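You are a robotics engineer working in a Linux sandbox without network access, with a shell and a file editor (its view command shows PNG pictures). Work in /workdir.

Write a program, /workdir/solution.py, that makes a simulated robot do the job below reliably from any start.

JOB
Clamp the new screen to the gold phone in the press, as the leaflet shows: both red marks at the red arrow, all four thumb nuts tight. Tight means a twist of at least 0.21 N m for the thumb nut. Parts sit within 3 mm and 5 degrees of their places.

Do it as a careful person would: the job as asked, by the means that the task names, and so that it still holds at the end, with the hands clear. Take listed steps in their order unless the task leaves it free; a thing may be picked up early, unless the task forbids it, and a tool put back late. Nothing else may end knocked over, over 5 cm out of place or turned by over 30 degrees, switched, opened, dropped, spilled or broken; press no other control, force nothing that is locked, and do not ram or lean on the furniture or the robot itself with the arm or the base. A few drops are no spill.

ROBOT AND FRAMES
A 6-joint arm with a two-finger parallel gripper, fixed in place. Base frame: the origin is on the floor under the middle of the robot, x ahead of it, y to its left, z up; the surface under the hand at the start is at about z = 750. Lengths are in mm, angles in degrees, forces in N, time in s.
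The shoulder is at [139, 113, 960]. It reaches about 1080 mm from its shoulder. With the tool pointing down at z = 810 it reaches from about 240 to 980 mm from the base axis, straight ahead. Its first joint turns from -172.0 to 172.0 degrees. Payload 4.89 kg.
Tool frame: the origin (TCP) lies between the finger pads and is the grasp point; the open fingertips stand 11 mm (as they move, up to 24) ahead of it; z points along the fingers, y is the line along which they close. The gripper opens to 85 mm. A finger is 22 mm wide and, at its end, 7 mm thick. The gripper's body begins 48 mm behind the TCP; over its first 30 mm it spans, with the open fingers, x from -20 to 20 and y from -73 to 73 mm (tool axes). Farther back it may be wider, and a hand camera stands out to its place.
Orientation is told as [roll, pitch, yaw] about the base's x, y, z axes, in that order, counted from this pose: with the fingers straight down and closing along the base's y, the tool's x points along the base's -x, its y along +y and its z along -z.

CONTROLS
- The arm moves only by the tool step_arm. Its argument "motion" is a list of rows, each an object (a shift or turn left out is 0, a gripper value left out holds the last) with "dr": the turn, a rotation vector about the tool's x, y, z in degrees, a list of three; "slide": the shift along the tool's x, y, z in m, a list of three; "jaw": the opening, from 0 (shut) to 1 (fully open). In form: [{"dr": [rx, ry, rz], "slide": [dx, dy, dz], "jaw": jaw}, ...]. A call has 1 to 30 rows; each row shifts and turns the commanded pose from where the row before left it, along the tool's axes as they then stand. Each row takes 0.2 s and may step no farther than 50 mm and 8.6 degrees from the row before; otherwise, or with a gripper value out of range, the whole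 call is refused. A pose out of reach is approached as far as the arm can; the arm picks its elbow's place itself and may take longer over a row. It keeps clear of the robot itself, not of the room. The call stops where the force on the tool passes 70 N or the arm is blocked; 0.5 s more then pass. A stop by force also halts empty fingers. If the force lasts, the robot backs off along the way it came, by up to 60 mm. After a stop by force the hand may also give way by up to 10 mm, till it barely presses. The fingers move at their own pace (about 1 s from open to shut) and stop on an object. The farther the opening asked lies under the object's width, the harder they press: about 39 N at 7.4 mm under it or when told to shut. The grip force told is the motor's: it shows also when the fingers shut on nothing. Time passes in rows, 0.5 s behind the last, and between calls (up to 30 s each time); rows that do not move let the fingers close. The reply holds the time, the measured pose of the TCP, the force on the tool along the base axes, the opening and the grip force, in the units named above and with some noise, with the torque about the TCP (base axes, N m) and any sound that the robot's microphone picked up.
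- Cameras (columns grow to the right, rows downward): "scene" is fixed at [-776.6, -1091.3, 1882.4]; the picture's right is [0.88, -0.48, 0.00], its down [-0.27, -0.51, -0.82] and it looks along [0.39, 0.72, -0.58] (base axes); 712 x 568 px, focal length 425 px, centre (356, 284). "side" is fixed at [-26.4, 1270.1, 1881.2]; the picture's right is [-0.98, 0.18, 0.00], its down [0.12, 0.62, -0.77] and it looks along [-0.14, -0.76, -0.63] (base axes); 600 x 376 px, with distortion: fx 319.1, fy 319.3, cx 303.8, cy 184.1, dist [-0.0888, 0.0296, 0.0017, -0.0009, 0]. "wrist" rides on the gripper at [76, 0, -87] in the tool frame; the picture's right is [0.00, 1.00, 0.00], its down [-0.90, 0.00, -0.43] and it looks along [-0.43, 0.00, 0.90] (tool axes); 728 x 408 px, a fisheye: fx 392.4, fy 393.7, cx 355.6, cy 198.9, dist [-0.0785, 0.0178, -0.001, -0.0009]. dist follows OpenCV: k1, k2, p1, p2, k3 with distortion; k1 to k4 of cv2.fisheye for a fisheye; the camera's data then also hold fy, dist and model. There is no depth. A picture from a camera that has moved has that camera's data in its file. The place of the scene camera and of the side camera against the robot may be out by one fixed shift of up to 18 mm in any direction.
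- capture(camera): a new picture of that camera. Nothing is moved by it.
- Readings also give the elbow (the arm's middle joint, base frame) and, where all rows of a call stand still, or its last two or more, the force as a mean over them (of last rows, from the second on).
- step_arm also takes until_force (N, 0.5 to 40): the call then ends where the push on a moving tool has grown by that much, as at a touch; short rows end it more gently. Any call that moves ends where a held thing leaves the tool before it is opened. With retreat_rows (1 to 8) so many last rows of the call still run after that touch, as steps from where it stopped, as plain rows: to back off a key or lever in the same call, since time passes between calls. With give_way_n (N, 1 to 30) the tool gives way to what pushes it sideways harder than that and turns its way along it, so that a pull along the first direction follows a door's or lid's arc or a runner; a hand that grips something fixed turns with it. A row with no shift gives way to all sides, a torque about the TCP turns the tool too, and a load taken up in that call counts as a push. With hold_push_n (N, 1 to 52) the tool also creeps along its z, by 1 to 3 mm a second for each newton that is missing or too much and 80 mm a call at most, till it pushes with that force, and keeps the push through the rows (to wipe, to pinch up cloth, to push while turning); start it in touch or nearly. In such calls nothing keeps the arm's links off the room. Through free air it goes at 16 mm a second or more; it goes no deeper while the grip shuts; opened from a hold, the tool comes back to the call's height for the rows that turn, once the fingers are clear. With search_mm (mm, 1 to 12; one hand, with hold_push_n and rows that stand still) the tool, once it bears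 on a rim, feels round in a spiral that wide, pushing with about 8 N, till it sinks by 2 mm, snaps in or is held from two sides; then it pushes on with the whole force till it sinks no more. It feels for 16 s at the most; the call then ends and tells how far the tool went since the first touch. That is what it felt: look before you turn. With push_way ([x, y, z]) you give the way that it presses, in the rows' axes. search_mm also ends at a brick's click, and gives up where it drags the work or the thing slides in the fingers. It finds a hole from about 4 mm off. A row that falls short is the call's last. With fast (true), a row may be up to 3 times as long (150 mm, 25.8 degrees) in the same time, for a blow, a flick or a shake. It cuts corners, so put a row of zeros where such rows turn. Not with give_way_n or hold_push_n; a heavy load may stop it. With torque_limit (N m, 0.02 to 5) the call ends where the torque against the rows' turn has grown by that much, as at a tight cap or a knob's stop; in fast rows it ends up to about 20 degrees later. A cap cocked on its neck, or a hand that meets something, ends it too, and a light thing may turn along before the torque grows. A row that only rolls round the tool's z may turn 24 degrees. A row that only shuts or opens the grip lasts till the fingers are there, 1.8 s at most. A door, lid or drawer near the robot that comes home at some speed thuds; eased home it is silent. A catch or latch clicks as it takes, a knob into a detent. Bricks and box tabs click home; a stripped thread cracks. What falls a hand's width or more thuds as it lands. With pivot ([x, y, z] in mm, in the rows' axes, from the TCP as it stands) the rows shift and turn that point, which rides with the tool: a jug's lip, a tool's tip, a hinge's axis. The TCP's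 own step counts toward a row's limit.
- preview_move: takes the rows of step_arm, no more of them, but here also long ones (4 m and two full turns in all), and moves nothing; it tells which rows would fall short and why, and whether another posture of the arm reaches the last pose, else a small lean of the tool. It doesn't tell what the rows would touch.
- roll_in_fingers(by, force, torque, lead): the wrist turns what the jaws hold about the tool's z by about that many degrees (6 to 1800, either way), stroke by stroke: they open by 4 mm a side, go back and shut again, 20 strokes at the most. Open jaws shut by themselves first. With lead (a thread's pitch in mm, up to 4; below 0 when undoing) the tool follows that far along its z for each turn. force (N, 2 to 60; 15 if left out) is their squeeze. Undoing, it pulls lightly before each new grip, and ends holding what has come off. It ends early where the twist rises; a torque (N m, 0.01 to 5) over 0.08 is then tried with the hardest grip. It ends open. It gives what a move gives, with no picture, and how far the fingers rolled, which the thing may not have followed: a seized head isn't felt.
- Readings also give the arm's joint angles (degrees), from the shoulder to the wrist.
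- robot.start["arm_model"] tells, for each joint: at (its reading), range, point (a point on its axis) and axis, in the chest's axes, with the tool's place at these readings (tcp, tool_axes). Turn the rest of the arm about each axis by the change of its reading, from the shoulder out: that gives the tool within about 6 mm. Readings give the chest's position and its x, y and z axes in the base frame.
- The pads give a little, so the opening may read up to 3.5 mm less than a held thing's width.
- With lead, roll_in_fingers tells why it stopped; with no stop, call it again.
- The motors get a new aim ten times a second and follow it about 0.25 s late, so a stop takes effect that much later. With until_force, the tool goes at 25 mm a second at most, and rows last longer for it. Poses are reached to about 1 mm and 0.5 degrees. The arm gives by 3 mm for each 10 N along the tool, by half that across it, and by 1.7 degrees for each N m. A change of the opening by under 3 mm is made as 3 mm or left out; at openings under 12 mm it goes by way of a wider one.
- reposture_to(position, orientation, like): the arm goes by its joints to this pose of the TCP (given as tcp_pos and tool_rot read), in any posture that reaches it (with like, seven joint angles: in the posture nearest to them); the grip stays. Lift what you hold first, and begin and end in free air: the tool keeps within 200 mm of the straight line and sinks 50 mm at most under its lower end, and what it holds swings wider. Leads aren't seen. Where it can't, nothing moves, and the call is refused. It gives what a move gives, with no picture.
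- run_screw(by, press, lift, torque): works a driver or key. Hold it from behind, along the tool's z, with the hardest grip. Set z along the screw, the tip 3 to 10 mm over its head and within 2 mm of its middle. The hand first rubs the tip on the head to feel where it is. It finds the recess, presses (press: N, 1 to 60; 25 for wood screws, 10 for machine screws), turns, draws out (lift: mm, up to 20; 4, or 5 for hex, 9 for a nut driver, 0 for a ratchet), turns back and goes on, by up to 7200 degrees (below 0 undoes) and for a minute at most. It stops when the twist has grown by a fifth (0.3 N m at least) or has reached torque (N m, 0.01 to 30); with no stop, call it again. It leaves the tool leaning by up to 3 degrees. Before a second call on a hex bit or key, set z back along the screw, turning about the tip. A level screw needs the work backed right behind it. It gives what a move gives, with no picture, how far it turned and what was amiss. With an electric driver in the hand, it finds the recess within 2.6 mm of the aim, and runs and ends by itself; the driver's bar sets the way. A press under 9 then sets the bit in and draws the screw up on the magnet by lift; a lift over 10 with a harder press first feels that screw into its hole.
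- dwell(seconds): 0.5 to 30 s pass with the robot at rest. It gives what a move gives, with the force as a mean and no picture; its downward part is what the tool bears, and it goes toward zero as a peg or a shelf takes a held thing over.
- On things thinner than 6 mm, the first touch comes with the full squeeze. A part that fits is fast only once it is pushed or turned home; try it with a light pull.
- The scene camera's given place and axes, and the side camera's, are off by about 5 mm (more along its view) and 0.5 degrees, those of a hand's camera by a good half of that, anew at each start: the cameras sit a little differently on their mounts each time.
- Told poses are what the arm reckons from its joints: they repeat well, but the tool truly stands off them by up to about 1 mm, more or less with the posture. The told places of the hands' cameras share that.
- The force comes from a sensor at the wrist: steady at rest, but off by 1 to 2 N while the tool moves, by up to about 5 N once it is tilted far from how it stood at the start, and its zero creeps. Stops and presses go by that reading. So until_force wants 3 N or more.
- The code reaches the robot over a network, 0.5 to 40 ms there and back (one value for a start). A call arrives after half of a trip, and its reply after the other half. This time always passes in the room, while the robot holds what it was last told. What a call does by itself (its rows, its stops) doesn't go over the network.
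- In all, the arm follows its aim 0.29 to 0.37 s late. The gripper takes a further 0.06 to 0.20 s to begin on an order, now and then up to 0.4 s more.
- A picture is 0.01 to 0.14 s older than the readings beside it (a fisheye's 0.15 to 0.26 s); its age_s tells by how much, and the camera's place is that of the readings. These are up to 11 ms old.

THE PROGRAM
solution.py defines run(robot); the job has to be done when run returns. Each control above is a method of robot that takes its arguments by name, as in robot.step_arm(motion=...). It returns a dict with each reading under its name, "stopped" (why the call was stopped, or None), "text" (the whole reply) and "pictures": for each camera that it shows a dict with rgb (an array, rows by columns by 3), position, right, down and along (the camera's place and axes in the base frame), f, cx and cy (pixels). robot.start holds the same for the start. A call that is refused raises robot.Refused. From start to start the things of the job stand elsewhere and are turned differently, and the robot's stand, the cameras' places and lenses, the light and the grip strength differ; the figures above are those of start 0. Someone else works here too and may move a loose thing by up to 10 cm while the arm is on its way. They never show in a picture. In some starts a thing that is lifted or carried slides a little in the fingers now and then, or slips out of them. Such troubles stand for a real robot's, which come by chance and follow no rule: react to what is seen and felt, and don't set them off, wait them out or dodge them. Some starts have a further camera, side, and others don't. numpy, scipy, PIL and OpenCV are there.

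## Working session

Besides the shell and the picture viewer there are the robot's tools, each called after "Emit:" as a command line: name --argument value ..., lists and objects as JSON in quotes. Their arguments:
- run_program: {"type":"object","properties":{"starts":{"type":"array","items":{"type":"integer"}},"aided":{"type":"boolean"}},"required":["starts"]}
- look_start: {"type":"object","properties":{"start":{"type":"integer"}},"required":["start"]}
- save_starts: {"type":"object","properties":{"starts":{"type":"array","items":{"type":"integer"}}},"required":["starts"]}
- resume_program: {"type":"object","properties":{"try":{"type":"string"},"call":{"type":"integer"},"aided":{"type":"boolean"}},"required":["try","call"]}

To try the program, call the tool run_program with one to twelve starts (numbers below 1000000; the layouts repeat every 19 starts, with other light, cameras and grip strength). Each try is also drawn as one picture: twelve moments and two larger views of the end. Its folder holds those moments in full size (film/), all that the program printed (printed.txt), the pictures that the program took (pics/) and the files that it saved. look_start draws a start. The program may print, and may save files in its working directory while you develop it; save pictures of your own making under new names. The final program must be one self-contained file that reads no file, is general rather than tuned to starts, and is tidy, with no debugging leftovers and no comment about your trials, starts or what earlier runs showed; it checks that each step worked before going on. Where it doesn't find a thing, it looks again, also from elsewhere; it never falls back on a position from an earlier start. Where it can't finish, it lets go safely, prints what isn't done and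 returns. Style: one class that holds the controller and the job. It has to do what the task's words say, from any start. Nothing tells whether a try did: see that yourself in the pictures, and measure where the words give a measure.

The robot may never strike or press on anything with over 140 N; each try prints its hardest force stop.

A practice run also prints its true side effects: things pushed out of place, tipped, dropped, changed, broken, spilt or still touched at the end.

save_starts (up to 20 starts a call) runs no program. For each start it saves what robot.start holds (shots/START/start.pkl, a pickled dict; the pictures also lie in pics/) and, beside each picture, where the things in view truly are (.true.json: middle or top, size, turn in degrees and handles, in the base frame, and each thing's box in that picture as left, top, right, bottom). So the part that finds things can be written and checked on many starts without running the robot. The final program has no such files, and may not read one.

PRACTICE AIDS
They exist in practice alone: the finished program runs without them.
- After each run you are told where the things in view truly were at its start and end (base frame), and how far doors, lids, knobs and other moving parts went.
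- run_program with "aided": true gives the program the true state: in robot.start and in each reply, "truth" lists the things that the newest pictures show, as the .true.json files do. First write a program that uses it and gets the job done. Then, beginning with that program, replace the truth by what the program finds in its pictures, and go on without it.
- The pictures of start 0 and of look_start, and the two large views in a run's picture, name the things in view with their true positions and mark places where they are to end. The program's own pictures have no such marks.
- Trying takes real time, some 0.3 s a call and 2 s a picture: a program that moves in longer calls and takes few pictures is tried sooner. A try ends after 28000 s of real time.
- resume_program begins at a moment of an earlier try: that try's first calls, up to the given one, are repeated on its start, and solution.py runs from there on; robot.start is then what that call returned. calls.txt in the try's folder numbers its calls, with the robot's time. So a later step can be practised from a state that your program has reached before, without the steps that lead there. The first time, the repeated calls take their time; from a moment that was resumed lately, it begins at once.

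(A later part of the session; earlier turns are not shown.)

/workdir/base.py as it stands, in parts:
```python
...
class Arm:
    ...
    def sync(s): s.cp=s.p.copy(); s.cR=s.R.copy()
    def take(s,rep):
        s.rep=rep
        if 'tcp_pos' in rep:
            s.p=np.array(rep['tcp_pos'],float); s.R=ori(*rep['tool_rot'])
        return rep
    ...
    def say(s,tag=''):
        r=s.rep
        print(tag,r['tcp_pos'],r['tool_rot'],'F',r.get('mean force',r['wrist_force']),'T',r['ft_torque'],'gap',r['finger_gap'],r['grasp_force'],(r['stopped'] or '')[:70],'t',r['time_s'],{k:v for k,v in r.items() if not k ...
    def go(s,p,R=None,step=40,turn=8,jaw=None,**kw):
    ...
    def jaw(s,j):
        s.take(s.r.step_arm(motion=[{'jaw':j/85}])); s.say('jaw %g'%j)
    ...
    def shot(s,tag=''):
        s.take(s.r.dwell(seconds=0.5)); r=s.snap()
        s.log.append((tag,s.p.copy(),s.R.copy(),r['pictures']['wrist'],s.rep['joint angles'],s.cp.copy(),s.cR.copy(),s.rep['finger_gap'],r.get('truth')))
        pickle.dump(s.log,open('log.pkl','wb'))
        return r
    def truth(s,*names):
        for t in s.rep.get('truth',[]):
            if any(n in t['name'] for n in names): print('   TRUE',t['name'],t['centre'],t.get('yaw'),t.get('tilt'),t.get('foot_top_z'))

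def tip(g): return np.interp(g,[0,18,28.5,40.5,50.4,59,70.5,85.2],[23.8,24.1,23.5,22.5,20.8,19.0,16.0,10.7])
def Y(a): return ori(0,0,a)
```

```bash
cd /workdir; cut -c1-220 runs/007_start0/printed.txt
```

```text
===== phone
go [557.1  -7.9 860. ] -> [557.7, -8.0, 859.9] [-0.1, -0.1, 4.4] F [-0.1, -0.1, 0.1] T [0.02, -0.03, 0.02] gap 72.3 0.2  t 1.9 
go [557.1  -7.9 801.5] -> [557.4, -8.3, 801.6] [0.0, -0.2, 4.4] F [0.2, -0.5, -0.4] T [0.08, 0.02, 0.0] gap 72.3 0.1  t 4.0 
go [557.1  -7.9 786.5] -> [557.8, -8.5, 786.6] [0.0, -0.3, 4.4] F [0.0, -0.4, -0.3] T [0.06, -0.01, 0.01] gap 72.3 0.0  t 5.2 
jaw 55 [557.7, -8.5, 786.7] [-0.1, -0.3, 4.4] F [-0.18, -0.01, -0.02] T [-0.05, 0.05, -0.01] gap 58.8 18.8  t 8.1 
go [557.1  -7.9 798.5] -> [557.4, -8.4, 798.5] [-0.1, -0.3, 4.4] F [-0.6, -0.2, -1.7] T [0.03, -0.1, -0.01] gap 58.8 18.4  t 10.2 
go [557.1  -7.9 865. ] -> [557.2, -8.4, 865.1] [-0.1, -0.2, 4.4] F [-0.6, 0.3, -1.8] T [-0.04, -0.09, -0.02] gap 58.8 18.7  t 12.2 
go [ 605.3 -148.7  865. ] -> [604.7, -149.2, 865.3] [0.1, 0.1, 7.5] F [-0.2, 0.1, -1.6] T [-0.02, -0.03, -0.01] gap 58.8 18.2  t 13.7 
   TRUE gold phone body [605.0, -149.0, 848.0] -82.0 0 [844.0, 853.0]
go [ 605.3 -148.7  807. ] -> [605.3, -149.4, 807.2] [0.1, 0.0, 7.5] F [-0.3, -0.1, -1.6] T [0.01, -0.04, 0.01] gap 58.8 18.5  t 15.8 
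go [ 605.3 -148.7  781. ] -> [605.3, -148.9, 786.6] [0.1, 0.0, 7.5] F [-0.7, 0.1, 0.6] T [0.07, -0.11, 0.05] gap 58.8 19.1 stopped in row 7: the force on the tool changed by as much as was aske t 18.8 
   TRUE gold phone body [604.0, -148.0, 771.0] -82.0 0 [766.0, 775.0]
jaw 68 [605.3, -148.9, 786.6] [0.1, 0.0, 8.0] F [-0.15, -0.31, 0.07] T [0.05, -0.04, 0.0] gap 68.4 0.0  t 21.1 
go [ 605.3 -148.7  870. ] -> [604.9, -148.7, 870.6] [0.1, 0.0, 8.0] F [-0.7, 0.3, -0.6] T [-0.04, -0.11, -0.01] gap 68.4 0.2  t 23.4 
   TRUE press base [605.0, -148.0, 781.0] -82.0 0 [750.0, 811.0]
   TRUE gold phone body [605.0, -148.0, 770.0] -82.0 0 [766.0, 775.0]
===== screen
go [549.8  81.5 860. ] -> [548.9, 81.3, 859.7] [-0.2, 0.1, 4.9] F [-0.1, -0.4, -0.5] T [0.05, -0.04, 0.0] gap 68.4 0.2  t 26.4 
go [549.8  81.5 801.1] -> [548.7, 80.7, 800.4] [-0.3, 0.1, 4.9] F [0.0, -0.4, -0.5] T [0.07, 0.0, 0.01] gap 68.4 0.1  t 28.4 
go [549.8  81.5 786.1] -> [549.1, 80.8, 786.1] [-0.3, 0.0, 4.9] F [0.1, 0.2, 0.2] T [-0.03, 0.01, 0.01] gap 68.4 0.0  t 29.7 
jaw 52 [549.0, 80.8, 786.2] [-0.3, 0.0, 4.9] F [0.21, 0.18, 0.15] T [0.02, 0.06, 0.0] gap 54.3 17.3  t 31.9 
go [549.8  81.5 798.1] -> [548.8, 80.8, 797.8] [-0.3, 0.0, 4.9] F [0.5, 0.3, -1.4] T [-0.04, 0.06, -0.01] gap 54.3 17.0  t 34.0 
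go [549.8  81.5 865. ] -> [548.7, 81.0, 864.8] [-0.3, 0.1, 4.9] F [0.0, 0.0, -1.3] T [0.0, -0.01, -0.01] gap 54.3 17.0  t 36.1 
go [ 605.3 -148.7  865. ] -> [604.6, -149.6, 864.9] [-0.4, 0.0, 8.0] F [-0.3, 0.1, -1.0] T [-0.01, -0.04, 0.01] gap 54.3 17.2  t 38.1 
   TRUE new screen [605.0, -148.0, 846.0] -82.0 0 [845.0, 847.0]
go [ 605.3 -148.7  814.8] -> [605.1, -149.6, 814.7] [-0.4, -0.1, 8.0] F [-0.3, 0.7, -1.0] T [-0.09, -0.05, 0.02] gap 54.3 16.8  t 40.2 
go [ 605.3 -148.7  788.8] -> [604.8, -149.2, 795.1] [-0.3, 0.0, 8.0] F [-0.2, -0.1, 0.9] T [0.03, -0.03, 0.0] gap 54.3 17.0 stopped in row 7: the force on the tool changed by as much as was aske t 43.3 
   TRUE new screen [605.0, -149.0, 776.0] -82.0 0 [775.0, 778.0]
jaw 64 [604.8, -149.1, 795.1] [-0.3, 0.0, 8.0] F [-0.14, 0.05, 0.01] T [0.0, -0.03, 0.01] gap 64.8 0.0  t 45.4 
go [ 605.3 -148.7  870. ] -> [605.8, -148.5, 869.8] [-0.4, 0.0, 8.0] F [-0.5, 0.2, -0.8] T [-0.03, -0.08, -0.01] gap 64.8 0.1  t 47.5 
   TRUE press base [605.0, -148.0, 781.0] -82.0 0 [750.0, 811.0]
   TRUE new screen [605.0, -149.0, 774.0] -82.0 0 [773.0, 776.0]
===== foam
go [678.   47.4 860. ] -> [678.3, 47.1, 860.2] [0.0, -0.2, 94.6] F [-0.4, -0.3, -0.5] T [0.03, -0.07, 0.0] gap 72.9 0.0  t 51.5 
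go [678.   47.4 801.5] -> [678.8, 47.1, 801.4] [0.1, -0.1, 94.5] F [0.0, -0.1, 0.0] T [0.02, -0.02, 0.01] gap 72.9 0.0  t 53.5 
go [678.   47.4 786.5] -> [678.7, 46.9, 787.0] [0.1, -0.1, 94.5] F [-0.6, 0.0, 0.0] T [0.0, -0.11, 0.01] gap 72.9 0.1  t 54.8 
jaw 56 [678.8, 46.8, 787.9] [0.1, -0.1, 94.5] F [-0.63, 0.09, 0.3] T [0.0, -0.14, 0.0] gap 55.2 1.3  t 57.2 
go [678.   47.4 798.5] -> [678.7, 46.8, 798.4] [0.1, -0.1, 94.5] F [-0.4, -0.3, -0.1] T [0.05, -0.08, 0.0] gap 55.2 1.5  t 59.3 
go [678.   47.4 865. ] -> [678.3, 46.9, 866.1] [0.0, -0.1, 94.5] F [-0.4, 0.3, -0.9] T [-0.03, -0.07, 0.0] gap 55.2 1.5  t 61.4 
go [ 605.3 -148.7  865. ] -> [606.3, -149.2, 864.6] [0.1, 0.3, 7.8] F [-0.3, 0.5, -0.8] T [-0.05, -0.05, 0.0] gap 55.2 2.0  t 64.4 
   TRUE orange foam pad [607.0, -148.0, 847.0] -82.0 0 [843.0, 852.0]
go [ 605.3 -148.7  817. ] -> [605.5, -148.7, 816.9] [0.1, 0.2, 7.9] F [0.0, -0.2, 0.0] T [0.02, 0.0, 0.01] gap 55.2 1.6  t 66.4 
go [ 605.3 -148.7  791. ] -> [606.2, -149.0, 796.2] [0.1, 0.2, 7.9] F [0.1, 0.5, -0.2] T [-0.06, -0.01, 0.0] gap 55.2 1.8 stopped in row 7: the force on the tool changed by as much as was aske t 69.6 
   TRUE orange foam pad [606.0, -148.0, 782.0] -82.0 0 [777.0, 786.0]
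jaw 68 [606.2, -149.0, 796.5] [0.1, 0.2, 7.9] F [-0.2, 0.55, -0.13] T [-0.08, -0.04, 0.0] gap 68.4 0.0  t 71.7 
go [ 605.3 -148.7  870. ] -> [604.5, -148.0, 870.2] [0.1, 0.1, 7.9] F [-0.1, 0.5, -0.4] T [-0.08, -0.03, -0.01] gap 68.4 0.1  t 73.8 
   TRUE press base [605.0, -148.0, 781.0] -82.0 0 [750.0, 811.0]
   TRUE orange foam pad [606.0, -148.0, 780.0] -82.0 0 [776.0, 784.0]
===== plate
go [ 595.4 -302.4  860. ] -> [594.2, -302.9, 859.7] [0.2, -0.3, 0.0] F [0.0, 0.1, -0.3] T [0.0, -0.01, 0.0] gap 40.5 0.0  t 76.5 
go [ 595.4 -302.4  798.1] -> [594.7, -302.7, 797.5] [0.2, -0.3, 0.0] F [-0.4, 0.0, 0.4] T [0.0, -0.07, 0.01] gap 39.9 0.0  t 78.6 
go [ 595.4 -302.4  783.1] -> [594.5, -302.6, 783.3] [0.1, -0.3, 0.0] F [-0.2, 0.0, 0.6] T [0.01, -0.04, 0.01] gap 39.9 0.2  t 79.8 
jaw 6 [594.4, -302.5, 783.4] [0.1, -0.4, 0.0] F [-0.19, 0.04, 0.72] T [0.19, -0.29, 0.09] gap 18.0 39.0  t 82.3 
go [ 595.4 -302.4  795.1] -> [594.4, -302.2, 794.7] [0.2, -0.3, 0.0] F [-0.3, 0.1, -4.1] T [-0.02, -0.06, -0.01] gap 18.0 38.3  t 84.4 
go [ 595.4 -302.4  865. ] -> [594.5, -302.6, 865.2] [0.2, -0.3, 0.0] F [0.2, -0.5, -4.0] T [0.08, 0.01, -0.01] gap 18.0 39.1  t 86.5 
go [ 605.3 -148.7  865. ] -> [604.7, -148.6, 864.8] [0.1, -0.2, 7.7] F [0.1, -0.7, -3.4] T [0.11, 0.01, -0.01] gap 18.0 38.7  t 88.1 
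   TRUE blue pressure plate [605.0, -148.0, 846.0] -82.0 0 [831.0, 860.0]
go [ 605.3 -148.7  848.1] -> [604.9, -148.8, 847.9] [0.1, -0.2, 7.7] F [-0.5, -0.1, -2.8] T [0.01, -0.08, 0.01] gap 18.0 38.8  t 90.0 
go [ 605.3 -148.7  806.1] -> [605.5, -149.0, 816.3] [0.1, -0.3, 7.7] F [-1.4, -0.3, -1.7] T [0.03, -0.22, 0.03] gap 18.0 39.1 stopped in row 11: the force on the tool changed by as much as was ask t 93.7 
   TRUE blue pressure plate [606.0, -148.0, 798.0] -82.0 0 [783.0, 812.0]
jaw 36 [604.7, -148.5, 816.7] [0.1, -0.4, 7.7] F [-0.5, -0.03, -0.75] T [0.0, -0.1, 0.01] gap 36.3 0.0  t 95.8 
go [ 605.3 -148.7  870. ] -> [604.2, -148.2, 869.7] [0.1, -0.4, 7.7] F [0.0, 0.0, -0.6] T [0.01, -0.01, -0.01] gap 36.3 0.0  t 97.9 
   TRUE press base [605.0, -148.0, 781.0] -82.0 0 [750.0, 811.0]
   TRUE blue pressure plate [606.0, -148.0, 797.0] -82.0 0 [783.0, 811.0]
go [ 611.5 -147.9  884.8] -> [610.7, -147.4, 884.4] [-0.2, 10.1, 7.6] F [-0.5, 0.3, 0.3] T [-0.04, -0.08, 0.01] gap 36.3 0.0  t 100.0 
go [ 599.6 -107.1  875.2] -> [598.7, -106.5, 875.2] [0.1, -20.2, -82.6] F [-0.3, 1.0, -1.7] T [-0.17, -0.07, 0.04] gap 36.3 0.1  t 104.2 
```

```bash
cd /workdir; cat > show.py <<'E'
import sys,pickle,cv2,numpy as np
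log=pickle.load(open(sys.argv[1],'rb')); cols=int(sys.argv[2]); sc=float(sys.argv[3])
ids=[int(i) for i in sys.argv[4:]]
if not ids: print([(i,l[0]) for i,l in enumerate(log)]); sys.exit()
ims=[]
for i in ids:
    im=cv2.resize(log[i][3]['rgb'][...,::-1],None,fx=sc,fy=sc,interpolation=cv2.INTER_CUBIC); cv2.putText(im,f'{i} {log[i][0]}',(5,18),0,.6,(255,0,255),2); ims.append(im)
while len(ims)%cols: ims.append(ims[0]*0)
cv2.imwrite('v/a.png',np.vstack([np.hstack(ims[k:k+cols]) for k in range(0,len(ims),cols)]))
E
python3 show.py runs/007_start0/log.pkl 3 0.85 4 5 8 13 14 17 22 23 26 31 32 37; tail -3 runs/007_start0/calls.txt
```

```text
120 104.2 s step_arm
121 105.2 s dwell
122 105.2 s capture
```

View /workdir/v/a.png

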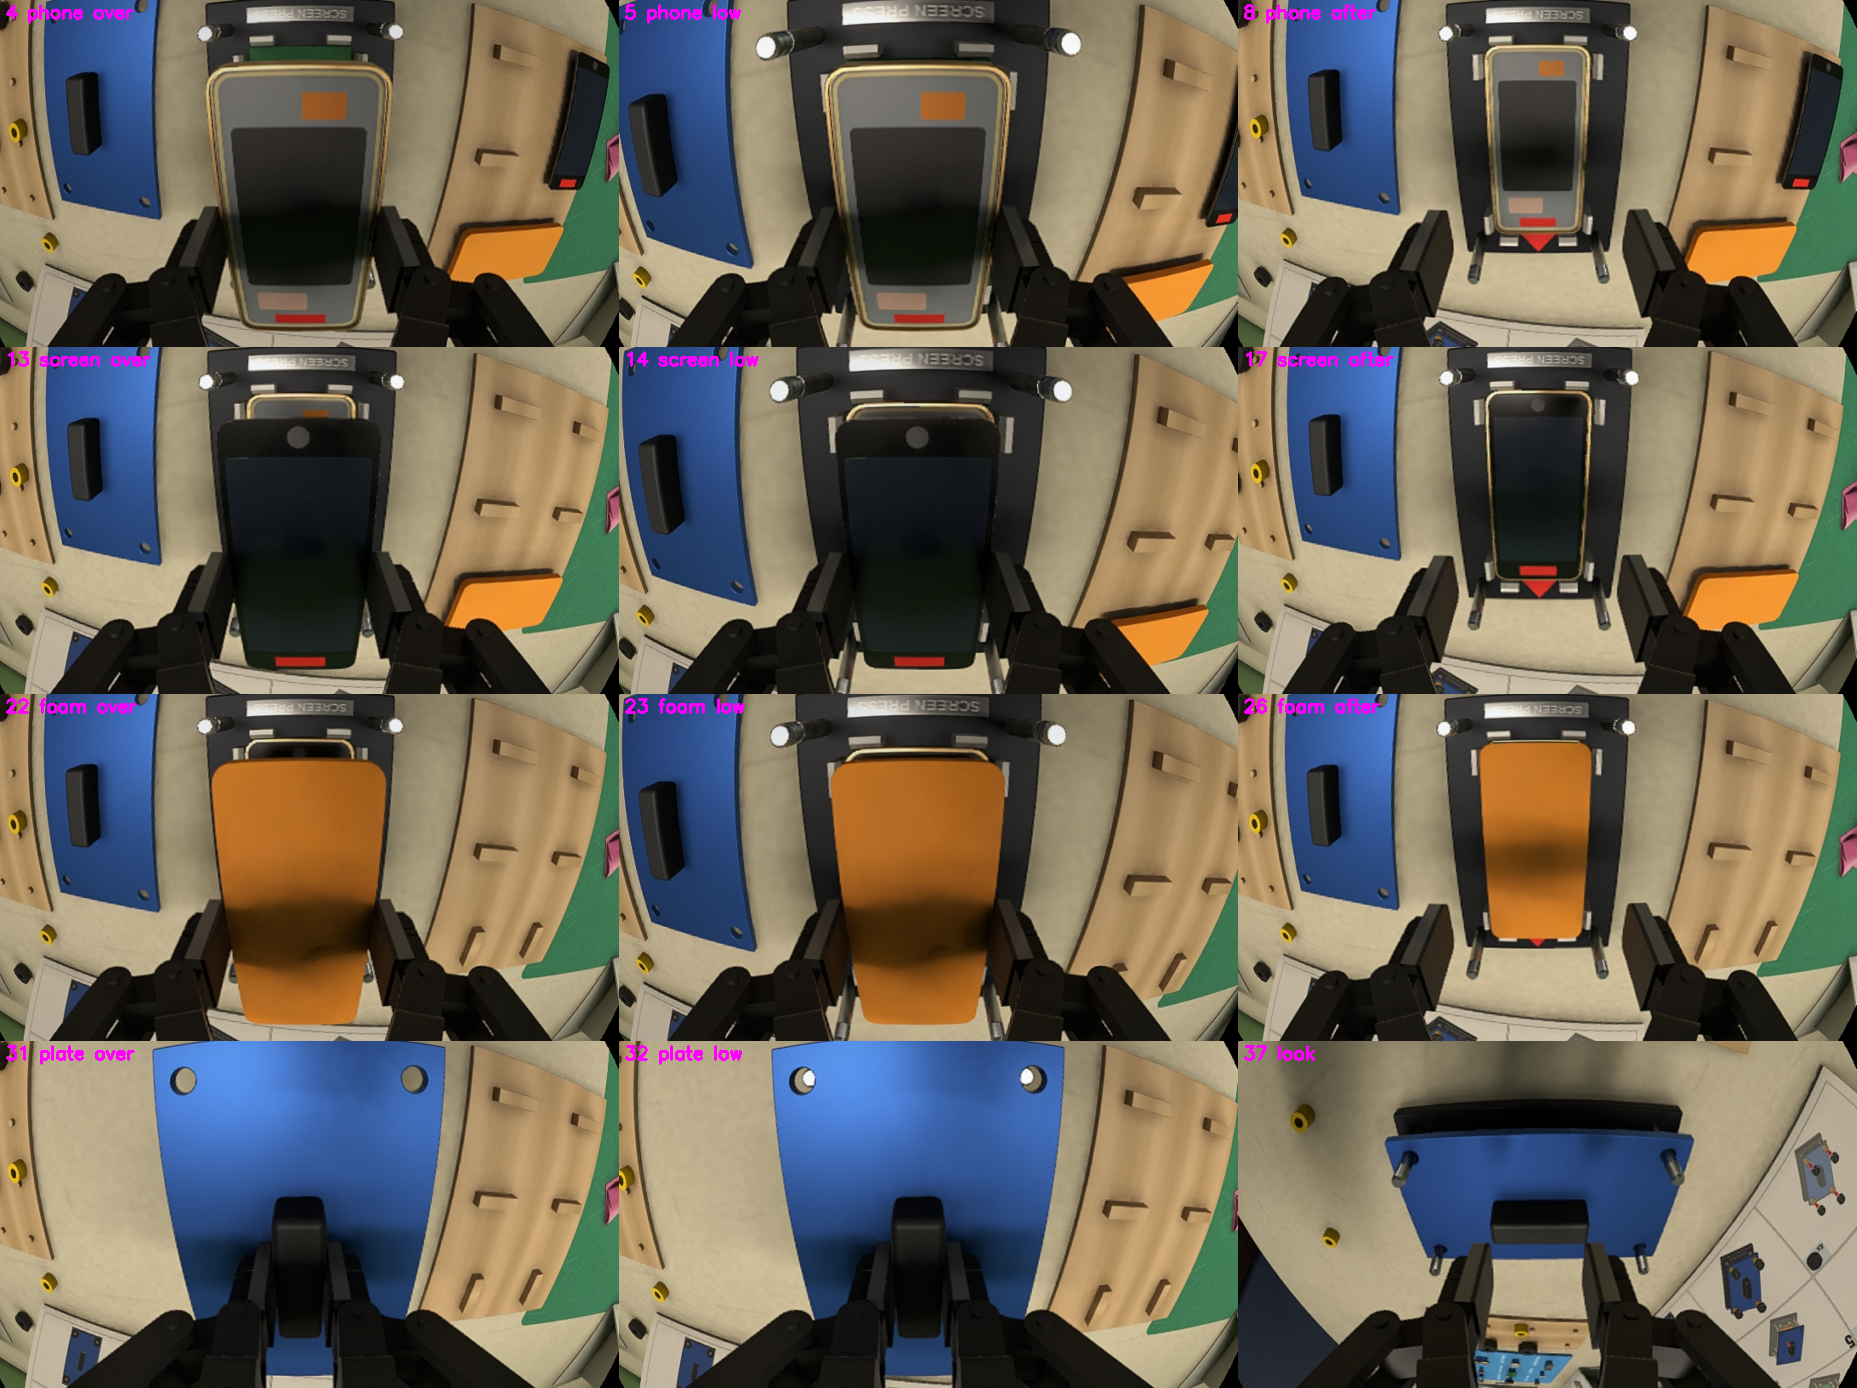

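```bash
cd /workdir; cat > ex7.py <<'E'
PR=np.array([605.3,-148.7]); PA=7.77
def stud(i,j):
    c,s=np.cos(np.radians(PA)),np.sin(np.radians(PA)); return PR+np.array([[c,-s],[s,c]])@[72*i,41*j]
def run(robot):
    a=Arm(robot); a.take(robot.dwell(seconds=.5)); a.sync()
    for xy,z0,st,off in (((427.3,-110.5),750,(1,1),0),((408.3,-249.5),750,(1,-1),0.8),((615.3,-394.5),756,(-1,1),-1.5),((740.3,-394.5),750,(-1,-1),0)):
        print('=====')
        z=z0+6+tip(18); S=stud(*st)+[off,0]
        a.go([*a.cp[:2],860],jaw=34); a.go([*xy,860],Y(0)); a.go([*xy,z+30]); a.shot('b above'); a.go([*xy,z],step=8,until_force=5); a.shot('b around')
        a.jaw(13); a.shot('b gripped'); a.go([*xy,860]); a.go([*S,860]); a.shot('b over'); a.go([*S,811+3+6+tip(18)]); a.shot('b low')
        a.go([*S,786+6+tip(18)],step=3,until_force=4); a.shot('b down')
        if a.p[2]>830:
            a.take(robot.step_arm(motion=[{'slide':[0,0,0]}]*3,hold_push_n=6,search_mm=4)); a.sync(); a.say('search'); print(a.rep['text'][:400]); a.shot('searched')
        a.jaw(28); a.go([*S,860]); a.shot('b after'); a.truth('buffer','press base')
E
cat base.py ex7.py > solution.py
```

```text
(no output)
```

Emit:
resume_program --try "007_start0" --call 121 --aided true

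```text
start 0: the program ran to its end; ended at 222 s after 107 calls; force stops 0; side effects: none; picture: runs/008_start0/film.png
truly, at the start (base frame, mm): press base middle [605.0, -148.0, 781.0], turned -82.0 degrees; gold phone body middle [557.0, -7.0, 770.0], turned -85.0 degrees; new screen middle [549.0, 83.0, 767.0], turned -85.0 degrees; orange foam pad middle [677.0, 48.0, 770.0], turned 5.0 degrees; blue pressure plate middle [595.0, -302.0, 764.0], turned -90.0 degrees; yellow buffer middle [615.0, -394.0, 762.0], turned -26.0 degrees; yellow buffer middle [427.0, -110.0, 756.0], turned 132.0 degrees; yellow buffer middle [408.0, -249.0, 756.0], turned 0.0 degrees; thumb nut middle [511.0, -421.0, 763.0], turned 89.0 degrees; thumb nut middle [573.0, -454.0, 763.0], turned -90.0 degrees; thumb nut middle [630.0, -454.0, 763.0], turned -90.0 degrees; thumb nut middle [833.0, -491.0, 757.0], turned -172.0 degrees; ribbed plywood board middle [600.0, 42.0, 758.0], turned -85.0 degrees; plywood peg board middle [601.0, -427.0, 755.0], turned -90.0 degrees
truly, at the end (base frame, mm): press base middle [605.0, -148.0, 781.0], turned -82.0 degrees; gold phone body middle [604.0, -148.0, 770.0], turned -82.0 degrees; new screen middle [604.0, -148.0, 774.0], turned -82.0 degrees; orange foam pad middle [605.0, -148.0, 779.0], turned -83.0 degrees; blue pressure plate middle [605.0, -148.0, 797.0], turned -83.0 degrees; yellow buffer middle [539.0, -198.0, 795.0], turned -111.0 degrees; yellow buffer middle [528.0, -116.0, 795.0], turned -23.0 degrees; yellow buffer middle [682.0, -179.0, 795.0], turned 0.0 degrees; thumb nut middle [511.0, -421.0, 763.0], turned 89.0 degrees; thumb nut middle [573.0, -454.0, 763.0], turned -90.0 degrees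; thumb nut middle [630.0, -454.0, 763.0], turned -90.0 degrees; thumb nut middle [833.0, -491.0, 757.0], turned -172.0 degrees; plywood peg board middle [601.0, -427.0, 755.0], turned -90.0 degrees; ribbed plywood board middle [600.0, 42.0, 758.0], turned -85.0 degrees; press leaflet middle [886.0, -220.0, 883.0], turned -92.0 degrees; sim reader middle [561.0, -541.0, 765.0], turned -92.0 degrees
0.2, 0.0]
wrist_force: [0.6, 0.2, 1.8]
mean force: [0.69, -0.11, 4.07]
ft_torque: [0.05, -0.04, 0.0]
finger_gap: 16.8
grasp_force: 14.8
joint angles: [-29.7, 16.3, 0.0, 125.1, 141.7, 90.8, -29.7]
elbow: [167.0, -52.9, 1368.1]
joints allow a turn about the tool's z of: [200.0, -140.0]
the tool went since the first touch: [0.7, 1.4, -0.2
jaw 28 [528.4, -116.9, 818.7] [-0.9, 0.2, 0.0] F [-0.33, -0.34, 0.52] T [0.07, -0.08, 0.01] gap 27.9 0.1  t 195.6 
go [ 526.9 -117.8  860. ] -> [525.6, -117.6, 859.5] [-0.9, 0.2, 0.0] F [-0.1, -0.2, -0.6] T [0.02, -0.02, -0.01] gap 27.9 0.0  t 196.6 
   TRUE press base [605.0, -148.0, 781.0] -82.0 0 [750.0, 811.0]
   TRUE yellow buffer [740.0, -394.0, 756.0] -109.0 0 [750.0, 762.0]
   TRUE yellow buffer [528.0, -116.0, 795.0] -23.0 0 [789.0, 801.0]
=====
go [ 526.9 -117.8  860. ] -> [525.8, -117.7, 859.4] [-0.9, 0.2, 0.0] F [0.18, -0.12, -0.41] T [0.03, -0.01, -0.01] gap 33.9 0.0  t 198.7 
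go [ 740.3 -394.5  860. ] -> [739.9, -394.3, 860.1] [-0.1, 0.2, 0.1] F [-0.5, 0.2, -0.4] T [-0.04, -0.08, 0.0] gap 33.9 0.0  t 201.2 
go [ 740.3 -394.5  810.1] -> [740.0, -394.2, 810.2] [-0.2, 0.1, 0.1] F [-0.5, -0.3, 0.1] T [0.05, -0.09, 0.02] gap 33.9 0.0  t 202.2 
go [ 740.3 -394.5  780.1] -> [739.7, -394.0, 779.8] [-0.2, 0.1, 0.1] F [0.5, -0.2, 0.7] T [0.04, 0.06, 0.01] gap 33.9 0.0  t 205.1 
jaw 13 [739.8, -394.1, 780.2] [0.2, -0.2, 0.1] F [0.33, 0.06, 0.87] T [-0.03, -0.02, 0.0] gap 15.3 6.0  t 207.6 
go [ 740.3 -394.5  860. ] -> [739.9, -394.4, 860.6] [0.1, -0.2, 0.1] F [0.0, 0.2, -0.4] T [-0.02, -0.01, 0.0] gap 15.3 5.5  t 209.6 
go [ 539.5 -199.1  860. ] -> [538.6, -198.3, 859.7] [0.1, -0.3, 0.1] F [0.4, -0.6, 0.4] T [0.1, 0.05, 0.0] gap 15.3 5.9  t 211.9 
go [ 539.5 -199.1  844.1] -> [539.1, -198.9, 844.1] [0.2, -0.1, 0.1] F [0.2, 0.1, 0.4] T [-0.02, 0.02, 0.02] gap 15.3 5.9  t 213.8 
go [ 539.5 -199.1  816.1] -> [539.4, -199.0, 819.3] [0.2, -0.2, 0.1] F [-0.4, -0.4, 0.7] T [0.06, -0.06, 0.01] gap 16.8 14.1 stopped in row 10: the force on the tool changed by as much as was ask t 217.6 
jaw 28 [539.4, -199.0, 819.4] [0.2, -0.2, 0.1] F [-0.33, -0.36, 0.28] T [0.06, -0.06, 0.0] gap 27.9 0.1  t 219.9 
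go [ 539.5 -199.1  860. ] -> [539.1, -198.8, 860.1] [0.1, -0.2, 0.1] F [-0.4, -0.2, -0.9] T [0.04, -0.06, -0.01] gap 27.9 0.1  t 220.9 
   TRUE press base [605.0, -148.0, 781.0] -82.0 0 [750.0, 811.0]
   TRUE yellow buffer [539.0, -198.0, 795.0] -111.0 0 [789.0, 801.0]
   TRUE yellow buffer [528.0, -116.0, 795.0] -23.0 0 [789.0, 801.0]
```

```bash
cd /workdir; d=$(ls -d runs/* | tail -1); echo $d; grep -v "860. \]" $d/printed.txt | cut -c1-330; tail -1 $d/calls.txt
```

```text
runs/008_start0
=====
go [ 427.3 -110.5  810.1] -> [426.8, -111.2, 811.0] [-0.2, 0.2, 0.0] F [-0.5, -0.5, 0.7] T [0.08, -0.1, 0.01] gap 33.6 0.1  t 111.5 
go [ 427.3 -110.5  780.1] -> [426.9, -111.1, 780.9] [-0.2, 0.2, 0.0] F [-0.5, -0.1, -0.6] T [0.02, -0.07, 0.01] gap 33.6 0.2  t 114.4 
jaw 13 [426.8, -111.0, 781.1] [-0.2, 0.2, 0.0] F [-0.48, -0.09, -0.44] T [0.04, -0.11, 0.01] gap 15.3 8.8  t 117.5 
go [671.1 -98.3 844.1] -> [671.2, -98.8, 844.2] [-0.2, 0.2, 0.0] F [0.3, -0.3, -0.8] T [0.04, 0.03, 0.01] gap 15.3 8.4  t 123.5 
go [671.1 -98.3 816.1] -> [671.2, -98.6, 841.5] [-0.2, 0.2, 0.0] F [-0.1, -0.5, -0.5] T [0.07, -0.03, 0.0] gap 15.3 9.1 stopped in row 3: the force on the tool changed by as much as was aske t 125.6 
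search [672.0, -98.9, 819.2] [0.5, 0.6, -0.5] F [-0.81, 0.73, 3.83] T [0.0, -0.06, 0.01] gap 18.0 17.6 stopped in row 3: it sank and bears again, or is held from two sides;  t 135.4 {'the tool went since the first touch': [0.8, -0.2, -0.3]}
time_s: 135.4
tcp_pos: [672.0, -98.9, 819.2]
tool_rot: [0.5, 0.6, -0.5]
wrist_force: [-1.0, 0.6, 1.7]
mean force: [-0.81, 0.73, 3.83]
ft_torque: [0.0, -0.06, 0.01]
finger_gap: 18.0
grasp_force: 17.6
joint angles: [-21.8, 30.7, 0.0, 101.4, 131.3, 89.8, -21.2]
elbow: [264.0, -74.0, 1325.1]
joints allow a turn about the tool's z of: [190.0, -150.0]
the tool went since the first touch: [0.8, -0.2, -0.
jaw 28 [671.8, -98.6, 818.4] [0.5, 0.6, -0.5] F [-0.36, -0.07, 0.52] T [0.01, -0.06, 0.01] gap 27.9 0.0  t 137.4 
   TRUE press base [605.0, -148.0, 781.0] -82.0 0 [750.0, 811.0]
   TRUE yellow buffer [740.0, -394.0, 756.0] -109.0 0 [750.0, 762.0]
   TRUE yellow buffer [615.0, -394.0, 762.0] -26.0 0 [756.0, 768.0]
   TRUE yellow buffer [671.0, -98.0, 795.0] 130.0 0 [789.0, 801.0]
=====
go [ 408.3 -249.5  810.1] -> [408.0, -249.1, 809.7] [0.2, 0.1, 0.0] F [-0.1, -0.5, 0.1] T [0.06, -0.03, 0.02] gap 33.9 0.1  t 144.2 
go [ 408.3 -249.5  780.1] -> [408.3, -249.3, 780.0] [0.1, 0.0, 0.0] F [-0.4, -0.3, 0.1] T [0.06, -0.06, 0.0] gap 33.9 0.2  t 147.1 
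jaw 13 [408.3, -249.3, 780.2] [0.1, 0.0, 0.0] F [-0.26, -0.34, 0.34] T [0.07, -0.03, 0.01] gap 15.6 7.6  t 149.6 
go [ 683.  -179.6  844.1] -> [682.9, -179.5, 843.0] [0.1, 0.0, 0.0] F [0.0, 0.4, -0.4] T [-0.05, -0.02, 0.01] gap 15.6 7.8  t 157.6 
go [ 683.  -179.6  816.1] -> [682.5, -179.2, 819.0] [0.1, 0.1, 0.0] F [-0.5, -0.2, 0.4] T [0.04, -0.07, 0.01] gap 18.0 21.3 stopped in row 10: the force on the tool changed by as much as was ask t 161.3 
jaw 28 [682.6, -179.2, 819.1] [0.1, 0.1, 0.0] F [-0.55, -0.14, 0.5] T [0.03, -0.1, 0.01] gap 27.9 0.1  t 163.4 
   TRUE press base [605.0, -148.0, 781.0] -82.0 0 [750.0, 811.0]
   TRUE yellow buffer [740.0, -394.0, 756.0] -109.0 0 [750.0, 762.0]
   TRUE yellow buffer [615.0, -394.0, 762.0] -26.0 0 [756.0, 768.0]
   TRUE yellow buffer [671.0, -98.0, 795.0] 130.0 0 [789.0, 801.0]
   TRUE yellow buffer [682.0, -178.0, 795.0] 0.0 0 [789.0, 801.0]
=====
go [ 615.3 -394.5  816.1] -> [615.3, -394.9, 816.7] [-0.2, -0.2, 0.0] F [0.1, -0.3, 0.1] T [0.05, 0.0, 0.01] gap 33.9 0.0  t 169.6 
go [ 615.3 -394.5  786.1] -> [615.5, -394.7, 786.8] [-0.2, -0.2, 0.0] F [0.3, -0.5, 0.0] T [0.08, 0.03, 0.02] gap 33.9 0.1  t 172.5 
jaw 13 [615.5, -394.7, 787.2] [-0.2, -0.2, 0.0] F [0.1, -0.4, 0.23] T [0.04, -0.02, 0.02] gap 15.3 6.5  t 174.8 
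go [ 526.9 -117.8  844.1] -> [527.0, -118.4, 844.2] [-0.2, 0.1, 0.0] F [0.0, -0.5, -0.3] T [0.06, -0.02, 0.01] gap 14.7 7.0  t 181.6 
go [ 526.9 -117.8  816.1] -> [527.2, -118.1, 842.0] [-0.2, 0.1, 0.0] F [-0.7, -0.4, -0.3] T [0.05, -0.1, 0.0] gap 14.4 7.2 stopped in row 3: the force on the tool changed by as much as was aske t 183.8 
search [528.9, -116.7, 819.8] [-0.8, 0.2, 0.0] F [0.69, -0.11, 4.07] T [0.05, -0.04, 0.0] gap 16.8 14.8 stopped in row 3: it sank and bears again, or is held from two sides;  t 193.3 {'the tool went since the first touch': [0.7, 1.4, -0.2]}
time_s: 193.3
tcp_pos: [528.9, -116.7, 819.8]
tool_rot: [-0.8, 0.2, 0.0]
wrist_force: [0.6, 0.2, 1.8]
mean force: [0.69, -0.11, 4.07]
ft_torque: [0.05, -0.04, 0.0]
finger_gap: 16.8
grasp_force: 14.8
joint angles: [-29.7, 16.3, 0.0, 125.1, 141.7, 90.8, -29.7]
elbow: [167.0, -52.9, 1368.1]
joints allow a turn about the tool's z of: [200.0, -140.0]
the tool went since the first touch: [0.7, 1.4, -0.2
jaw 28 [528.4, -116.9, 818.7] [-0.9, 0.2, 0.0] F [-0.33, -0.34, 0.52] T [0.07, -0.08, 0.01] gap 27.9 0.1  t 195.6 
   TRUE press base [605.0, -148.0, 781.0] -82.0 0 [750.0, 811.0]
   TRUE yellow buffer [740.0, -394.0, 756.0] -109.0 0 [750.0, 762.0]
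   TRUE yellow buffer [528.0, -116.0, 795.0] -23.0 0 [789.0, 801.0]
=====
go [ 740.3 -394.5  810.1] -> [740.0, -394.2, 810.2] [-0.2, 0.1, 0.1] F [-0.5, -0.3, 0.1] T [0.05, -0.09, 0.02] gap 33.9 0.0  t 202.2 
go [ 740.3 -394.5  780.1] -> [739.7, -394.0, 779.8] [-0.2, 0.1, 0.1] F [0.5, -0.2, 0.7] T [0.04, 0.06, 0.01] gap 33.9 0.0  t 205.1 
jaw 13 [739.8, -394.1, 780.2] [0.2, -0.2, 0.1] F [0.33, 0.06, 0.87] T [-0.03, -0.02, 0.0] gap 15.3 6.0  t 207.6 
go [ 539.5 -199.1  844.1] -> [539.1, -198.9, 844.1] [0.2, -0.1, 0.1] F [0.2, 0.1, 0.4] T [-0.02, 0.02, 0.02] gap 15.3 5.9  t 213.8 
go [ 539.5 -199.1  816.1] -> [539.4, -199.0, 819.3] [0.2, -0.2, 0.1] F [-0.4, -0.4, 0.7] T [0.06, -0.06, 0.01] gap 16.8 14.1 stopped in row 10: the force on the tool changed by as much as was ask t 217.6 
jaw 28 [539.4, -199.0, 819.4] [0.2, -0.2, 0.1] F [-0.33, -0.36, 0.28] T [0.06, -0.06, 0.0] gap 27.9 0.1  t 219.9 
   TRUE press base [605.0, -148.0, 781.0] -82.0 0 [750.0, 811.0]
   TRUE yellow buffer [539.0, -198.0, 795.0] -111.0 0 [789.0, 801.0]
   TRUE yellow buffer [528.0, -116.0, 795.0] -23.0 0 [789.0, 801.0]
228 221.9 s capture
```

```bash
cd /workdir; cat > ex8.py <<'E'
PR=np.array([605.3,-148.7]); PA=7.77
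def stud(i,j):
    c,s=np.cos(np.radians(PA)),np.sin(np.radians(PA)); return PR+np.array([[c,-s],[s,c]])@[72*i,41*j]
def run(robot):
    a=Arm(robot); a.take(robot.dwell(seconds=.5)); a.sync()
    for xy,z0,st,off in (((573.3,-454.5),756,(1,1),0),):
        z=z0+6+tip(28); S=stud(*st)+[0.3,0]
        a.go([*a.cp[:2],860],jaw=44); a.go([*xy,860],Y(0)); a.go([*xy,z+30]); a.shot('n above'); a.go([*xy,z],step=8,until_force=5); a.shot('n around')
        a.jaw(22); a.shot('n gripped'); a.go([*xy,860]); a.go([*S,860]); a.shot('n over'); a.go([*S,811+3+6+tip(28)]); a.shot('n low')
        a.go([*S,800+6+tip(28)],step=3,until_force=4); a.shot('n down'); a.truth('nut')
        a.take(robot.step_arm(motion=[{'slide':[0,0,0]}]*3,hold_push_n=6,search_mm=3)); a.sync(); a.say('search'); a.shot('searched'); a.truth('nut')
        for k in range(6):
            a.take(robot.roll_in_fingers(by=360,lead=1.25,torque=0.1)); a.sync(); a.say('roll'); a.shot('rolled'); a.truth('nut','press base')
        print(a.rep['text'][:900])
E
cat base.py ex8.py > solution.py
```

```text
(no output)
```

Emit:
resume_program --try "008_start0" --call 227 --aided true

```text
start 0: the program ran to its end; ended at 440 s after 43 calls; force stops 0; side effects: none; picture: runs/009_start0/film.png
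truly, at the start (base frame, mm): press base middle [605.0, -148.0, 781.0], turned -82.0 degrees; gold phone body middle [557.0, -7.0, 770.0], turned -85.0 degrees; new screen middle [549.0, 83.0, 767.0], turned -85.0 degrees; orange foam pad middle [677.0, 48.0, 770.0], turned 5.0 degrees; blue pressure plate middle [595.0, -302.0, 764.0], turned -90.0 degrees; yellow buffer middle [615.0, -394.0, 762.0], turned -26.0 degrees; yellow buffer middle [427.0, -110.0, 756.0], turned 132.0 degrees; yellow buffer middle [408.0, -249.0, 756.0], turned 0.0 degrees; thumb nut middle [511.0, -421.0, 763.0], turned 89.0 degrees; thumb nut middle [573.0, -454.0, 763.0], turned -90.0 degrees; thumb nut middle [630.0, -454.0, 763.0], turned -90.0 degrees; thumb nut middle [833.0, -491.0, 757.0], turned -172.0 degrees; ribbed plywood board middle [600.0, 42.0, 758.0], turned -85.0 degrees; plywood peg board middle [601.0, -427.0, 755.0], turned -90.0 degrees
truly, at the end (base frame, mm): press base middle [605.0, -148.0, 781.0], turned -82.0 degrees; blue pressure plate middle [605.0, -147.0, 797.0], turned -82.0 degrees; yellow buffer middle [549.0, -199.0, 798.0], turned -91.0 degrees; yellow buffer middle [528.0, -117.0, 795.0], turned -24.0 degrees; yellow buffer middle [671.0, -97.0, 795.0], turned 130.0 degrees; yellow buffer middle [682.0, -178.0, 795.0], turned 1.0 degrees; thumb nut middle [511.0, -421.0, 763.0], turned 89.0 degrees; thumb nut middle [671.0, -97.0, 809.0], turned -85.0 degrees; thumb nut middle [630.0, -454.0, 763.0], turned -90.0 degrees; thumb nut middle [833.0, -491.0, 757.0], turned -172.0 degrees; ribbed plywood board middle [600.0, 42.0, 758.0], turned -85.0 degrees; press leaflet middle [886.0, -220.0, 883.0], turned -92.0 degrees; plywood peg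 board middle [601.0, -427.0, 755.0], turned -90.0 degrees; pink cloth middle [495.0, 258.0, 772.0], its own corners [[453.0, 358.0, 751.0], [455.0, 272.0, 751.0], [557.0, 158.0, 751.0], [561.0, 288.0, 751.0]], 24% lying open
 -421.0, 763.0] 89.0 0 [756.0, 771.0]
   TRUE thumb nut [671.0, -97.0, 814.0] -89.0 0 [806.0, 821.0]
   TRUE thumb nut [630.0, -454.0, 763.0] -90.0 0 [756.0, 771.0]
   TRUE thumb nut [833.0, -491.0, 757.0] -172.0 0 [750.0, 765.0]
roll [670.6, -97.4, 835.2] [-2.0, 0.4, 0.3] F [-0.03, -0.33, 0.08] T [0.08, -0.02, 0.0] gap 42.0 0.0  t 340.1 {'fingers rolled': 360.0, 'strokes': 4}
   TRUE press base [605.0, -148.0, 781.0] -82.0 0 [750.0, 811.0]
   TRUE thumb nut [511.0, -421.0, 763.0] 89.0 0 [756.0, 771.0]
   TRUE thumb nut [671.0, -97.0, 813.0] -88.0 0 [805.0, 820.0]
   TRUE thumb nut [630.0, -454.0, 763.0] -90.0 0 [756.0, 771.0]
   TRUE thumb nut [833.0, -491.0, 757.0] -172.0 0 [750.0, 765.0]
roll [670.5, -97.6, 833.2] [-2.2, 0.3, 0.3] F [-0.26, -0.45, 0.11] T [0.05, -0.03, 0.0] gap 42.0 0.1  t 373.0 {'fingers rolled': 360.0, 'strokes': 4}
   TRUE press base [605.0, -148.0, 781.0] -82.0 0 [750.0, 811.0]
   TRUE thumb nut [511.0, -421.0, 763.0] 89.0 0 [756.0, 771.0]
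   TRUE thumb nut [671.0, -97.0, 811.0] -87.0 0 [804.0, 819.0]
   TRUE thumb nut [630.0, -454.0, 763.0] -90.0 0 [756.0, 771.0]
   TRUE thumb nut [833.0, -491.0, 757.0] -172.0 0 [750.0, 765.0]
roll [670.7, -97.6, 831.9] [-1.9, 0.3, 0.6] F [-0.06, 0.23, -0.32] T [-0.06, 0.01, 0.0] gap 41.7 0.0  t 405.8 {'fingers rolled': 360.0, 'strokes': 4}
   TRUE press base [605.0, -148.0, 781.0] -82.0 0 [750.0, 811.0]
   TRUE thumb nut [511.0, -421.0, 763.0] 89.0 0 [756.0, 771.0]
   TRUE thumb nut [671.0, -97.0, 810.0] -86.0 0 [803.0, 818.0]
   TRUE thumb nut [630.0, -454.0, 763.0] -90.0 0 [756.0, 771.0]
   TRUE thumb nut [833.0, -491.0, 757.0] -172.0 0 [750.0, 765.0]
roll [670.0, -97.3, 830.1] [-2.0, 0.3, 0.4] F [-0.4, 0.33, -0.05] T [-0.09, -0.09, 0.0] gap 41.7 0.0  t 438.8 {'fingers rolled': 360.0, 'strokes': 4}
   TRUE press base [605.0, -148.0, 781.0] -82.0 0 [750.0, 811.0]
   TRUE thumb nut [511.0, -421.0, 763.0] 89.0 0 [756.0, 771.0]
   TRUE thumb nut [671.0, -97.0, 809.0] -85.0 0 [801.0, 816.0]
   TRUE thumb nut [630.0, -454.0, 763.0] -90.0 0 [756.0, 771.0]
   TRUE thumb nut [833.0, -491.0, 757.0] -172.0 0 [750.0, 765.0]
time_s: 439.8
tcp_pos: [670.0, -97.3, 830.1]
tool_rot: [-2.0, 0.3, 0.4]
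wrist_force: [-0.4, 0.6, -0.3]
mean force: [-0.42, 0.41, -0.08]
ft_torque: [-0.09, -0.06, 0.0]
finger_gap: 41.7
grasp_force: 0.0
joint angles: [-20.8, 29.4, 0.0, 102.0, 131.8, 91.9, -21.2]
elbow: [256.7, -68.1, 1330.0]
chest position: [0.1, -0.0, 960.0]
chest axes: [[1.0, 0.0, 0.0], [0.0, 1.0, 0.0], [0.0, 0.0, 1.0]]
```

```bash
cd /workdir; d=$(ls -d runs/* | tail -1); echo $d; grep -v -e "860. \]" -e "nut \[[58]" -e "nut \[630" $d/printed.txt | cut -c1-430; tail -25 $d/calls.txt
```

```text
runs/009_start0
go [ 573.3 -454.5  815.5] -> [572.9, -455.0, 816.3] [0.0, 0.2, -0.1] F [-0.5, 0.1, 0.1] T [-0.02, -0.09, 0.01] gap 43.5 0.0  t 224.5 
go [ 573.3 -454.5  785.5] -> [573.5, -455.4, 786.7] [-0.1, 0.1, -0.1] F [-0.3, -0.1, 0.8] T [0.02, -0.06, 0.01] gap 43.5 0.2  t 227.4 
jaw 22 [573.5, -455.3, 786.7] [-0.1, 0.2, -0.1] F [-0.31, -0.34, 0.75] T [0.06, -0.08, 0.01] gap 27.9 22.7  t 230.3 
go [671.4 -98.3 843.5] -> [671.5, -98.7, 843.0] [-0.1, 0.1, -0.1] F [-0.1, -0.3, 0.1] T [0.06, -0.03, 0.01] gap 27.9 22.9  t 236.8 
go [671.4 -98.3 829.5] -> [671.7, -98.0, 839.7] [-0.1, 0.1, -0.1] F [0.4, -0.5, -1.9] T [0.06, -0.03, 0.02] gap 27.9 23.1 stopped in row 3: the force on the tool changed by as much as was aske t 239.0 
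   TRUE thumb nut [671.0, -97.0, 816.0] -90.0 0 [809.0, 824.0]
search [671.8, -97.9, 839.6] [-0.4, 0.4, -0.2] F [-0.5, 0.37, 5.85] T [0.12, 0.0, 0.01] gap 27.9 23.2 stopped in row 3: it sank and bears again, or is held from two sides;  t 245.3 {'the tool went since the first touch': [0.2, 0.2, -0.1]}
   TRUE thumb nut [671.0, -97.0, 816.0] -90.0 0 [809.0, 824.0]
roll [670.3, -97.8, 838.4] [-1.1, 0.3, -0.1] F [0.0, -0.34, -0.41] T [0.04, 0.0, 0.01] gap 42.0 0.1  t 276.2 {'fingers rolled': 360.0, 'strokes': 4}
   TRUE press base [605.0, -148.0, 781.0] -82.0 0 [750.0, 811.0]
   TRUE thumb nut [671.0, -97.0, 815.0] -89.0 0 [808.0, 823.0]
roll [670.1, -97.6, 837.1] [-1.9, 0.3, 0.0] F [-0.43, 0.13, -0.16] T [0.0, -0.07, 0.02] gap 42.0 0.1  t 307.6 {'fingers rolled': 360.0, 'strokes': 4}
   TRUE press base [605.0, -148.0, 781.0] -82.0 0 [750.0, 811.0]
   TRUE thumb nut [671.0, -97.0, 814.0] -89.0 0 [806.0, 821.0]
roll [670.6, -97.4, 835.2] [-2.0, 0.4, 0.3] F [-0.03, -0.33, 0.08] T [0.08, -0.02, 0.0] gap 42.0 0.0  t 340.1 {'fingers rolled': 360.0, 'strokes': 4}
   TRUE press base [605.0, -148.0, 781.0] -82.0 0 [750.0, 811.0]
   TRUE thumb nut [671.0, -97.0, 813.0] -88.0 0 [805.0, 820.0]
roll [670.5, -97.6, 833.2] [-2.2, 0.3, 0.3] F [-0.26, -0.45, 0.11] T [0.05, -0.03, 0.0] gap 42.0 0.1  t 373.0 {'fingers rolled': 360.0, 'strokes': 4}
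   TRUE press base [605.0, -148.0, 781.0] -82.0 0 [750.0, 811.0]
   TRUE thumb nut [671.0, -97.0, 811.0] -87.0 0 [804.0, 819.0]
roll [670.7, -97.6, 831.9] [-1.9, 0.3, 0.6] F [-0.06, 0.23, -0.32] T [-0.06, 0.01, 0.0] gap 41.7 0.0  t 405.8 {'fingers rolled': 360.0, 'strokes': 4}
   TRUE press base [605.0, -148.0, 781.0] -82.0 0 [750.0, 811.0]
   TRUE thumb nut [671.0, -97.0, 810.0] -86.0 0 [803.0, 818.0]
roll [670.0, -97.3, 830.1] [-2.0, 0.3, 0.4] F [-0.4, 0.33, -0.05] T [-0.09, -0.09, 0.0] gap 41.7 0.0  t 438.8 {'fingers rolled': 360.0, 'strokes': 4}
   TRUE press base [605.0, -148.0, 781.0] -82.0 0 [750.0, 811.0]
   TRUE thumb nut [671.0, -97.0, 809.0] -85.0 0 [801.0, 816.0]
time_s: 439.8
tcp_pos: [670.0, -97.3, 830.1]
tool_rot: [-2.0, 0.3, 0.4]
wrist_force: [-0.4, 0.6, -0.3]
mean force: [-0.42, 0.41, -0.08]
ft_torque: [-0.09, -0.06, 0.0]
finger_gap: 41.7
grasp_force: 0.0
joint angles: [-20.8, 29.4, 0.0, 102.0, 131.8, 91.9, -21.2]
elbow: [256.7, -68.1, 1330.0]
chest position: [0.1, -0.0, 960.0]
chest axes: [[1.0, 0.0, 0.0], [0.0, 1.0, 0.0], [0.0, 0.0, 1.0]]
246 237.8 s capture
247 239.0 s step_arm
248 240.0 s dwell
249 240.0 s capture
250 245.3 s step_arm
251 246.3 s dwell
252 246.3 s capture
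253 276.2 s roll_in_fingers
254 277.2 s dwell
255 277.2 s capture
256 307.6 s roll_in_fingers
257 308.6 s dwell
258 308.6 s capture
259 340.1 s roll_in_fingers
260 341.1 s dwell
261 341.1 s capture
262 373.0 s roll_in_fingers
263 374.0 s dwell
264 374.0 s capture
265 405.8 s roll_in_fingers
266 406.8 s dwell
267 406.8 s capture
268 438.8 s roll_in_fingers
269 439.8 s dwell
270 439.8 s capture
```

```bash
cd /workdir; python3 show.py runs/009_start0/log.pkl 3 0.85 0 1 2 3 4 5 6 9 12; python3 - <<'E'
import pickle
for l in pickle.load(open('runs/009_start0/log.pkl','rb')):
    print(l[0],[(t['centre'],t['tilt'],t['yaw']) for t in l[8] if 'buffer' in t['name']])
E
```

```text
n above [([549.0, -199.0, 798.0], 90, -91.0), ([671.0, -97.0, 795.0], 0, 130.0), ([682.0, -178.0, 795.0], 0, 0.0)]
n around [([682.0, -178.0, 795.0], 0, 0.0)]
n gripped [([682.0, -178.0, 795.0], 0, 0.0)]
n over [([549.0, -199.0, 798.0], 90, -91.0), ([528.0, -117.0, 795.0], 0, -24.0), ([671.0, -97.0, 795.0], 0, 130.0), ([682.0, -178.0, 795.0], 0, 0.0)]
n low [([549.0, -199.0, 798.0], 90, -91.0), ([528.0, -117.0, 795.0], 0, -24.0), ([671.0, -97.0, 795.0], 0, 130.0), ([682.0, -178.0, 795.0], 0, 0.0)]
n down [([549.0, -199.0, 798.0], 90, -91.0), ([528.0, -117.0, 795.0], 0, -24.0), ([671.0, -97.0, 795.0], 0, 130.0), ([682.0, -178.0, 795.0], 0, 1.0)]
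searched [([549.0, -199.0, 798.0], 90, -91.0), ([528.0, -117.0, 795.0], 0, -24.0), ([671.0, -97.0, 795.0], 0, 130.0), ([682.0, -178.0, 795.0], 0, 1.0)]
rolled [([549.0, -199.0, 798.0], 90, -91.0), ([528.0, -117.0, 795.0], 0, -24.0), ([671.0, -97.0, 795.0], 0, 130.0), ([682.0, -178.0, 795.0], 0, 1.0)]
rolled [([549.0, -199.0, 798.0], 90, -91.0), ([528.0, -117.0, 795.0], 0, -24.0), ([671.0, -97.0, 795.0], 0, 130.0), ([682.0, -178.0, 795.0], 0, 1.0)]
rolled [([549.0, -199.0, 798.0], 90, -91.0), ([528.0, -117.0, 795.0], 0, -24.0), ([671.0, -97.0, 795.0], 0, 130.0), ([682.0, -178.0, 795.0], 0, 1.0)]
rolled [([549.0, -199.0, 798.0], 90, -91.0), ([528.0, -117.0, 796.0], 0, -24.0), ([671.0, -97.0, 795.0], 0, 130.0), ([682.0, -178.0, 795.0], 0, 1.0)]
rolled [([549.0, -199.0, 798.0], 90, -91.0), ([528.0, -117.0, 796.0], 0, -24.0), ([671.0, -97.0, 795.0], 0, 130.0), ([682.0, -178.0, 795.0], 0, 1.0)]
rolled [([549.0, -199.0, 798.0], 90, -91.0), ([528.0, -117.0, 795.0], 0, -24.0), ([671.0, -97.0, 795.0], 0, 130.0), ([682.0, -178.0, 795.0], 0, 1.0)]
```

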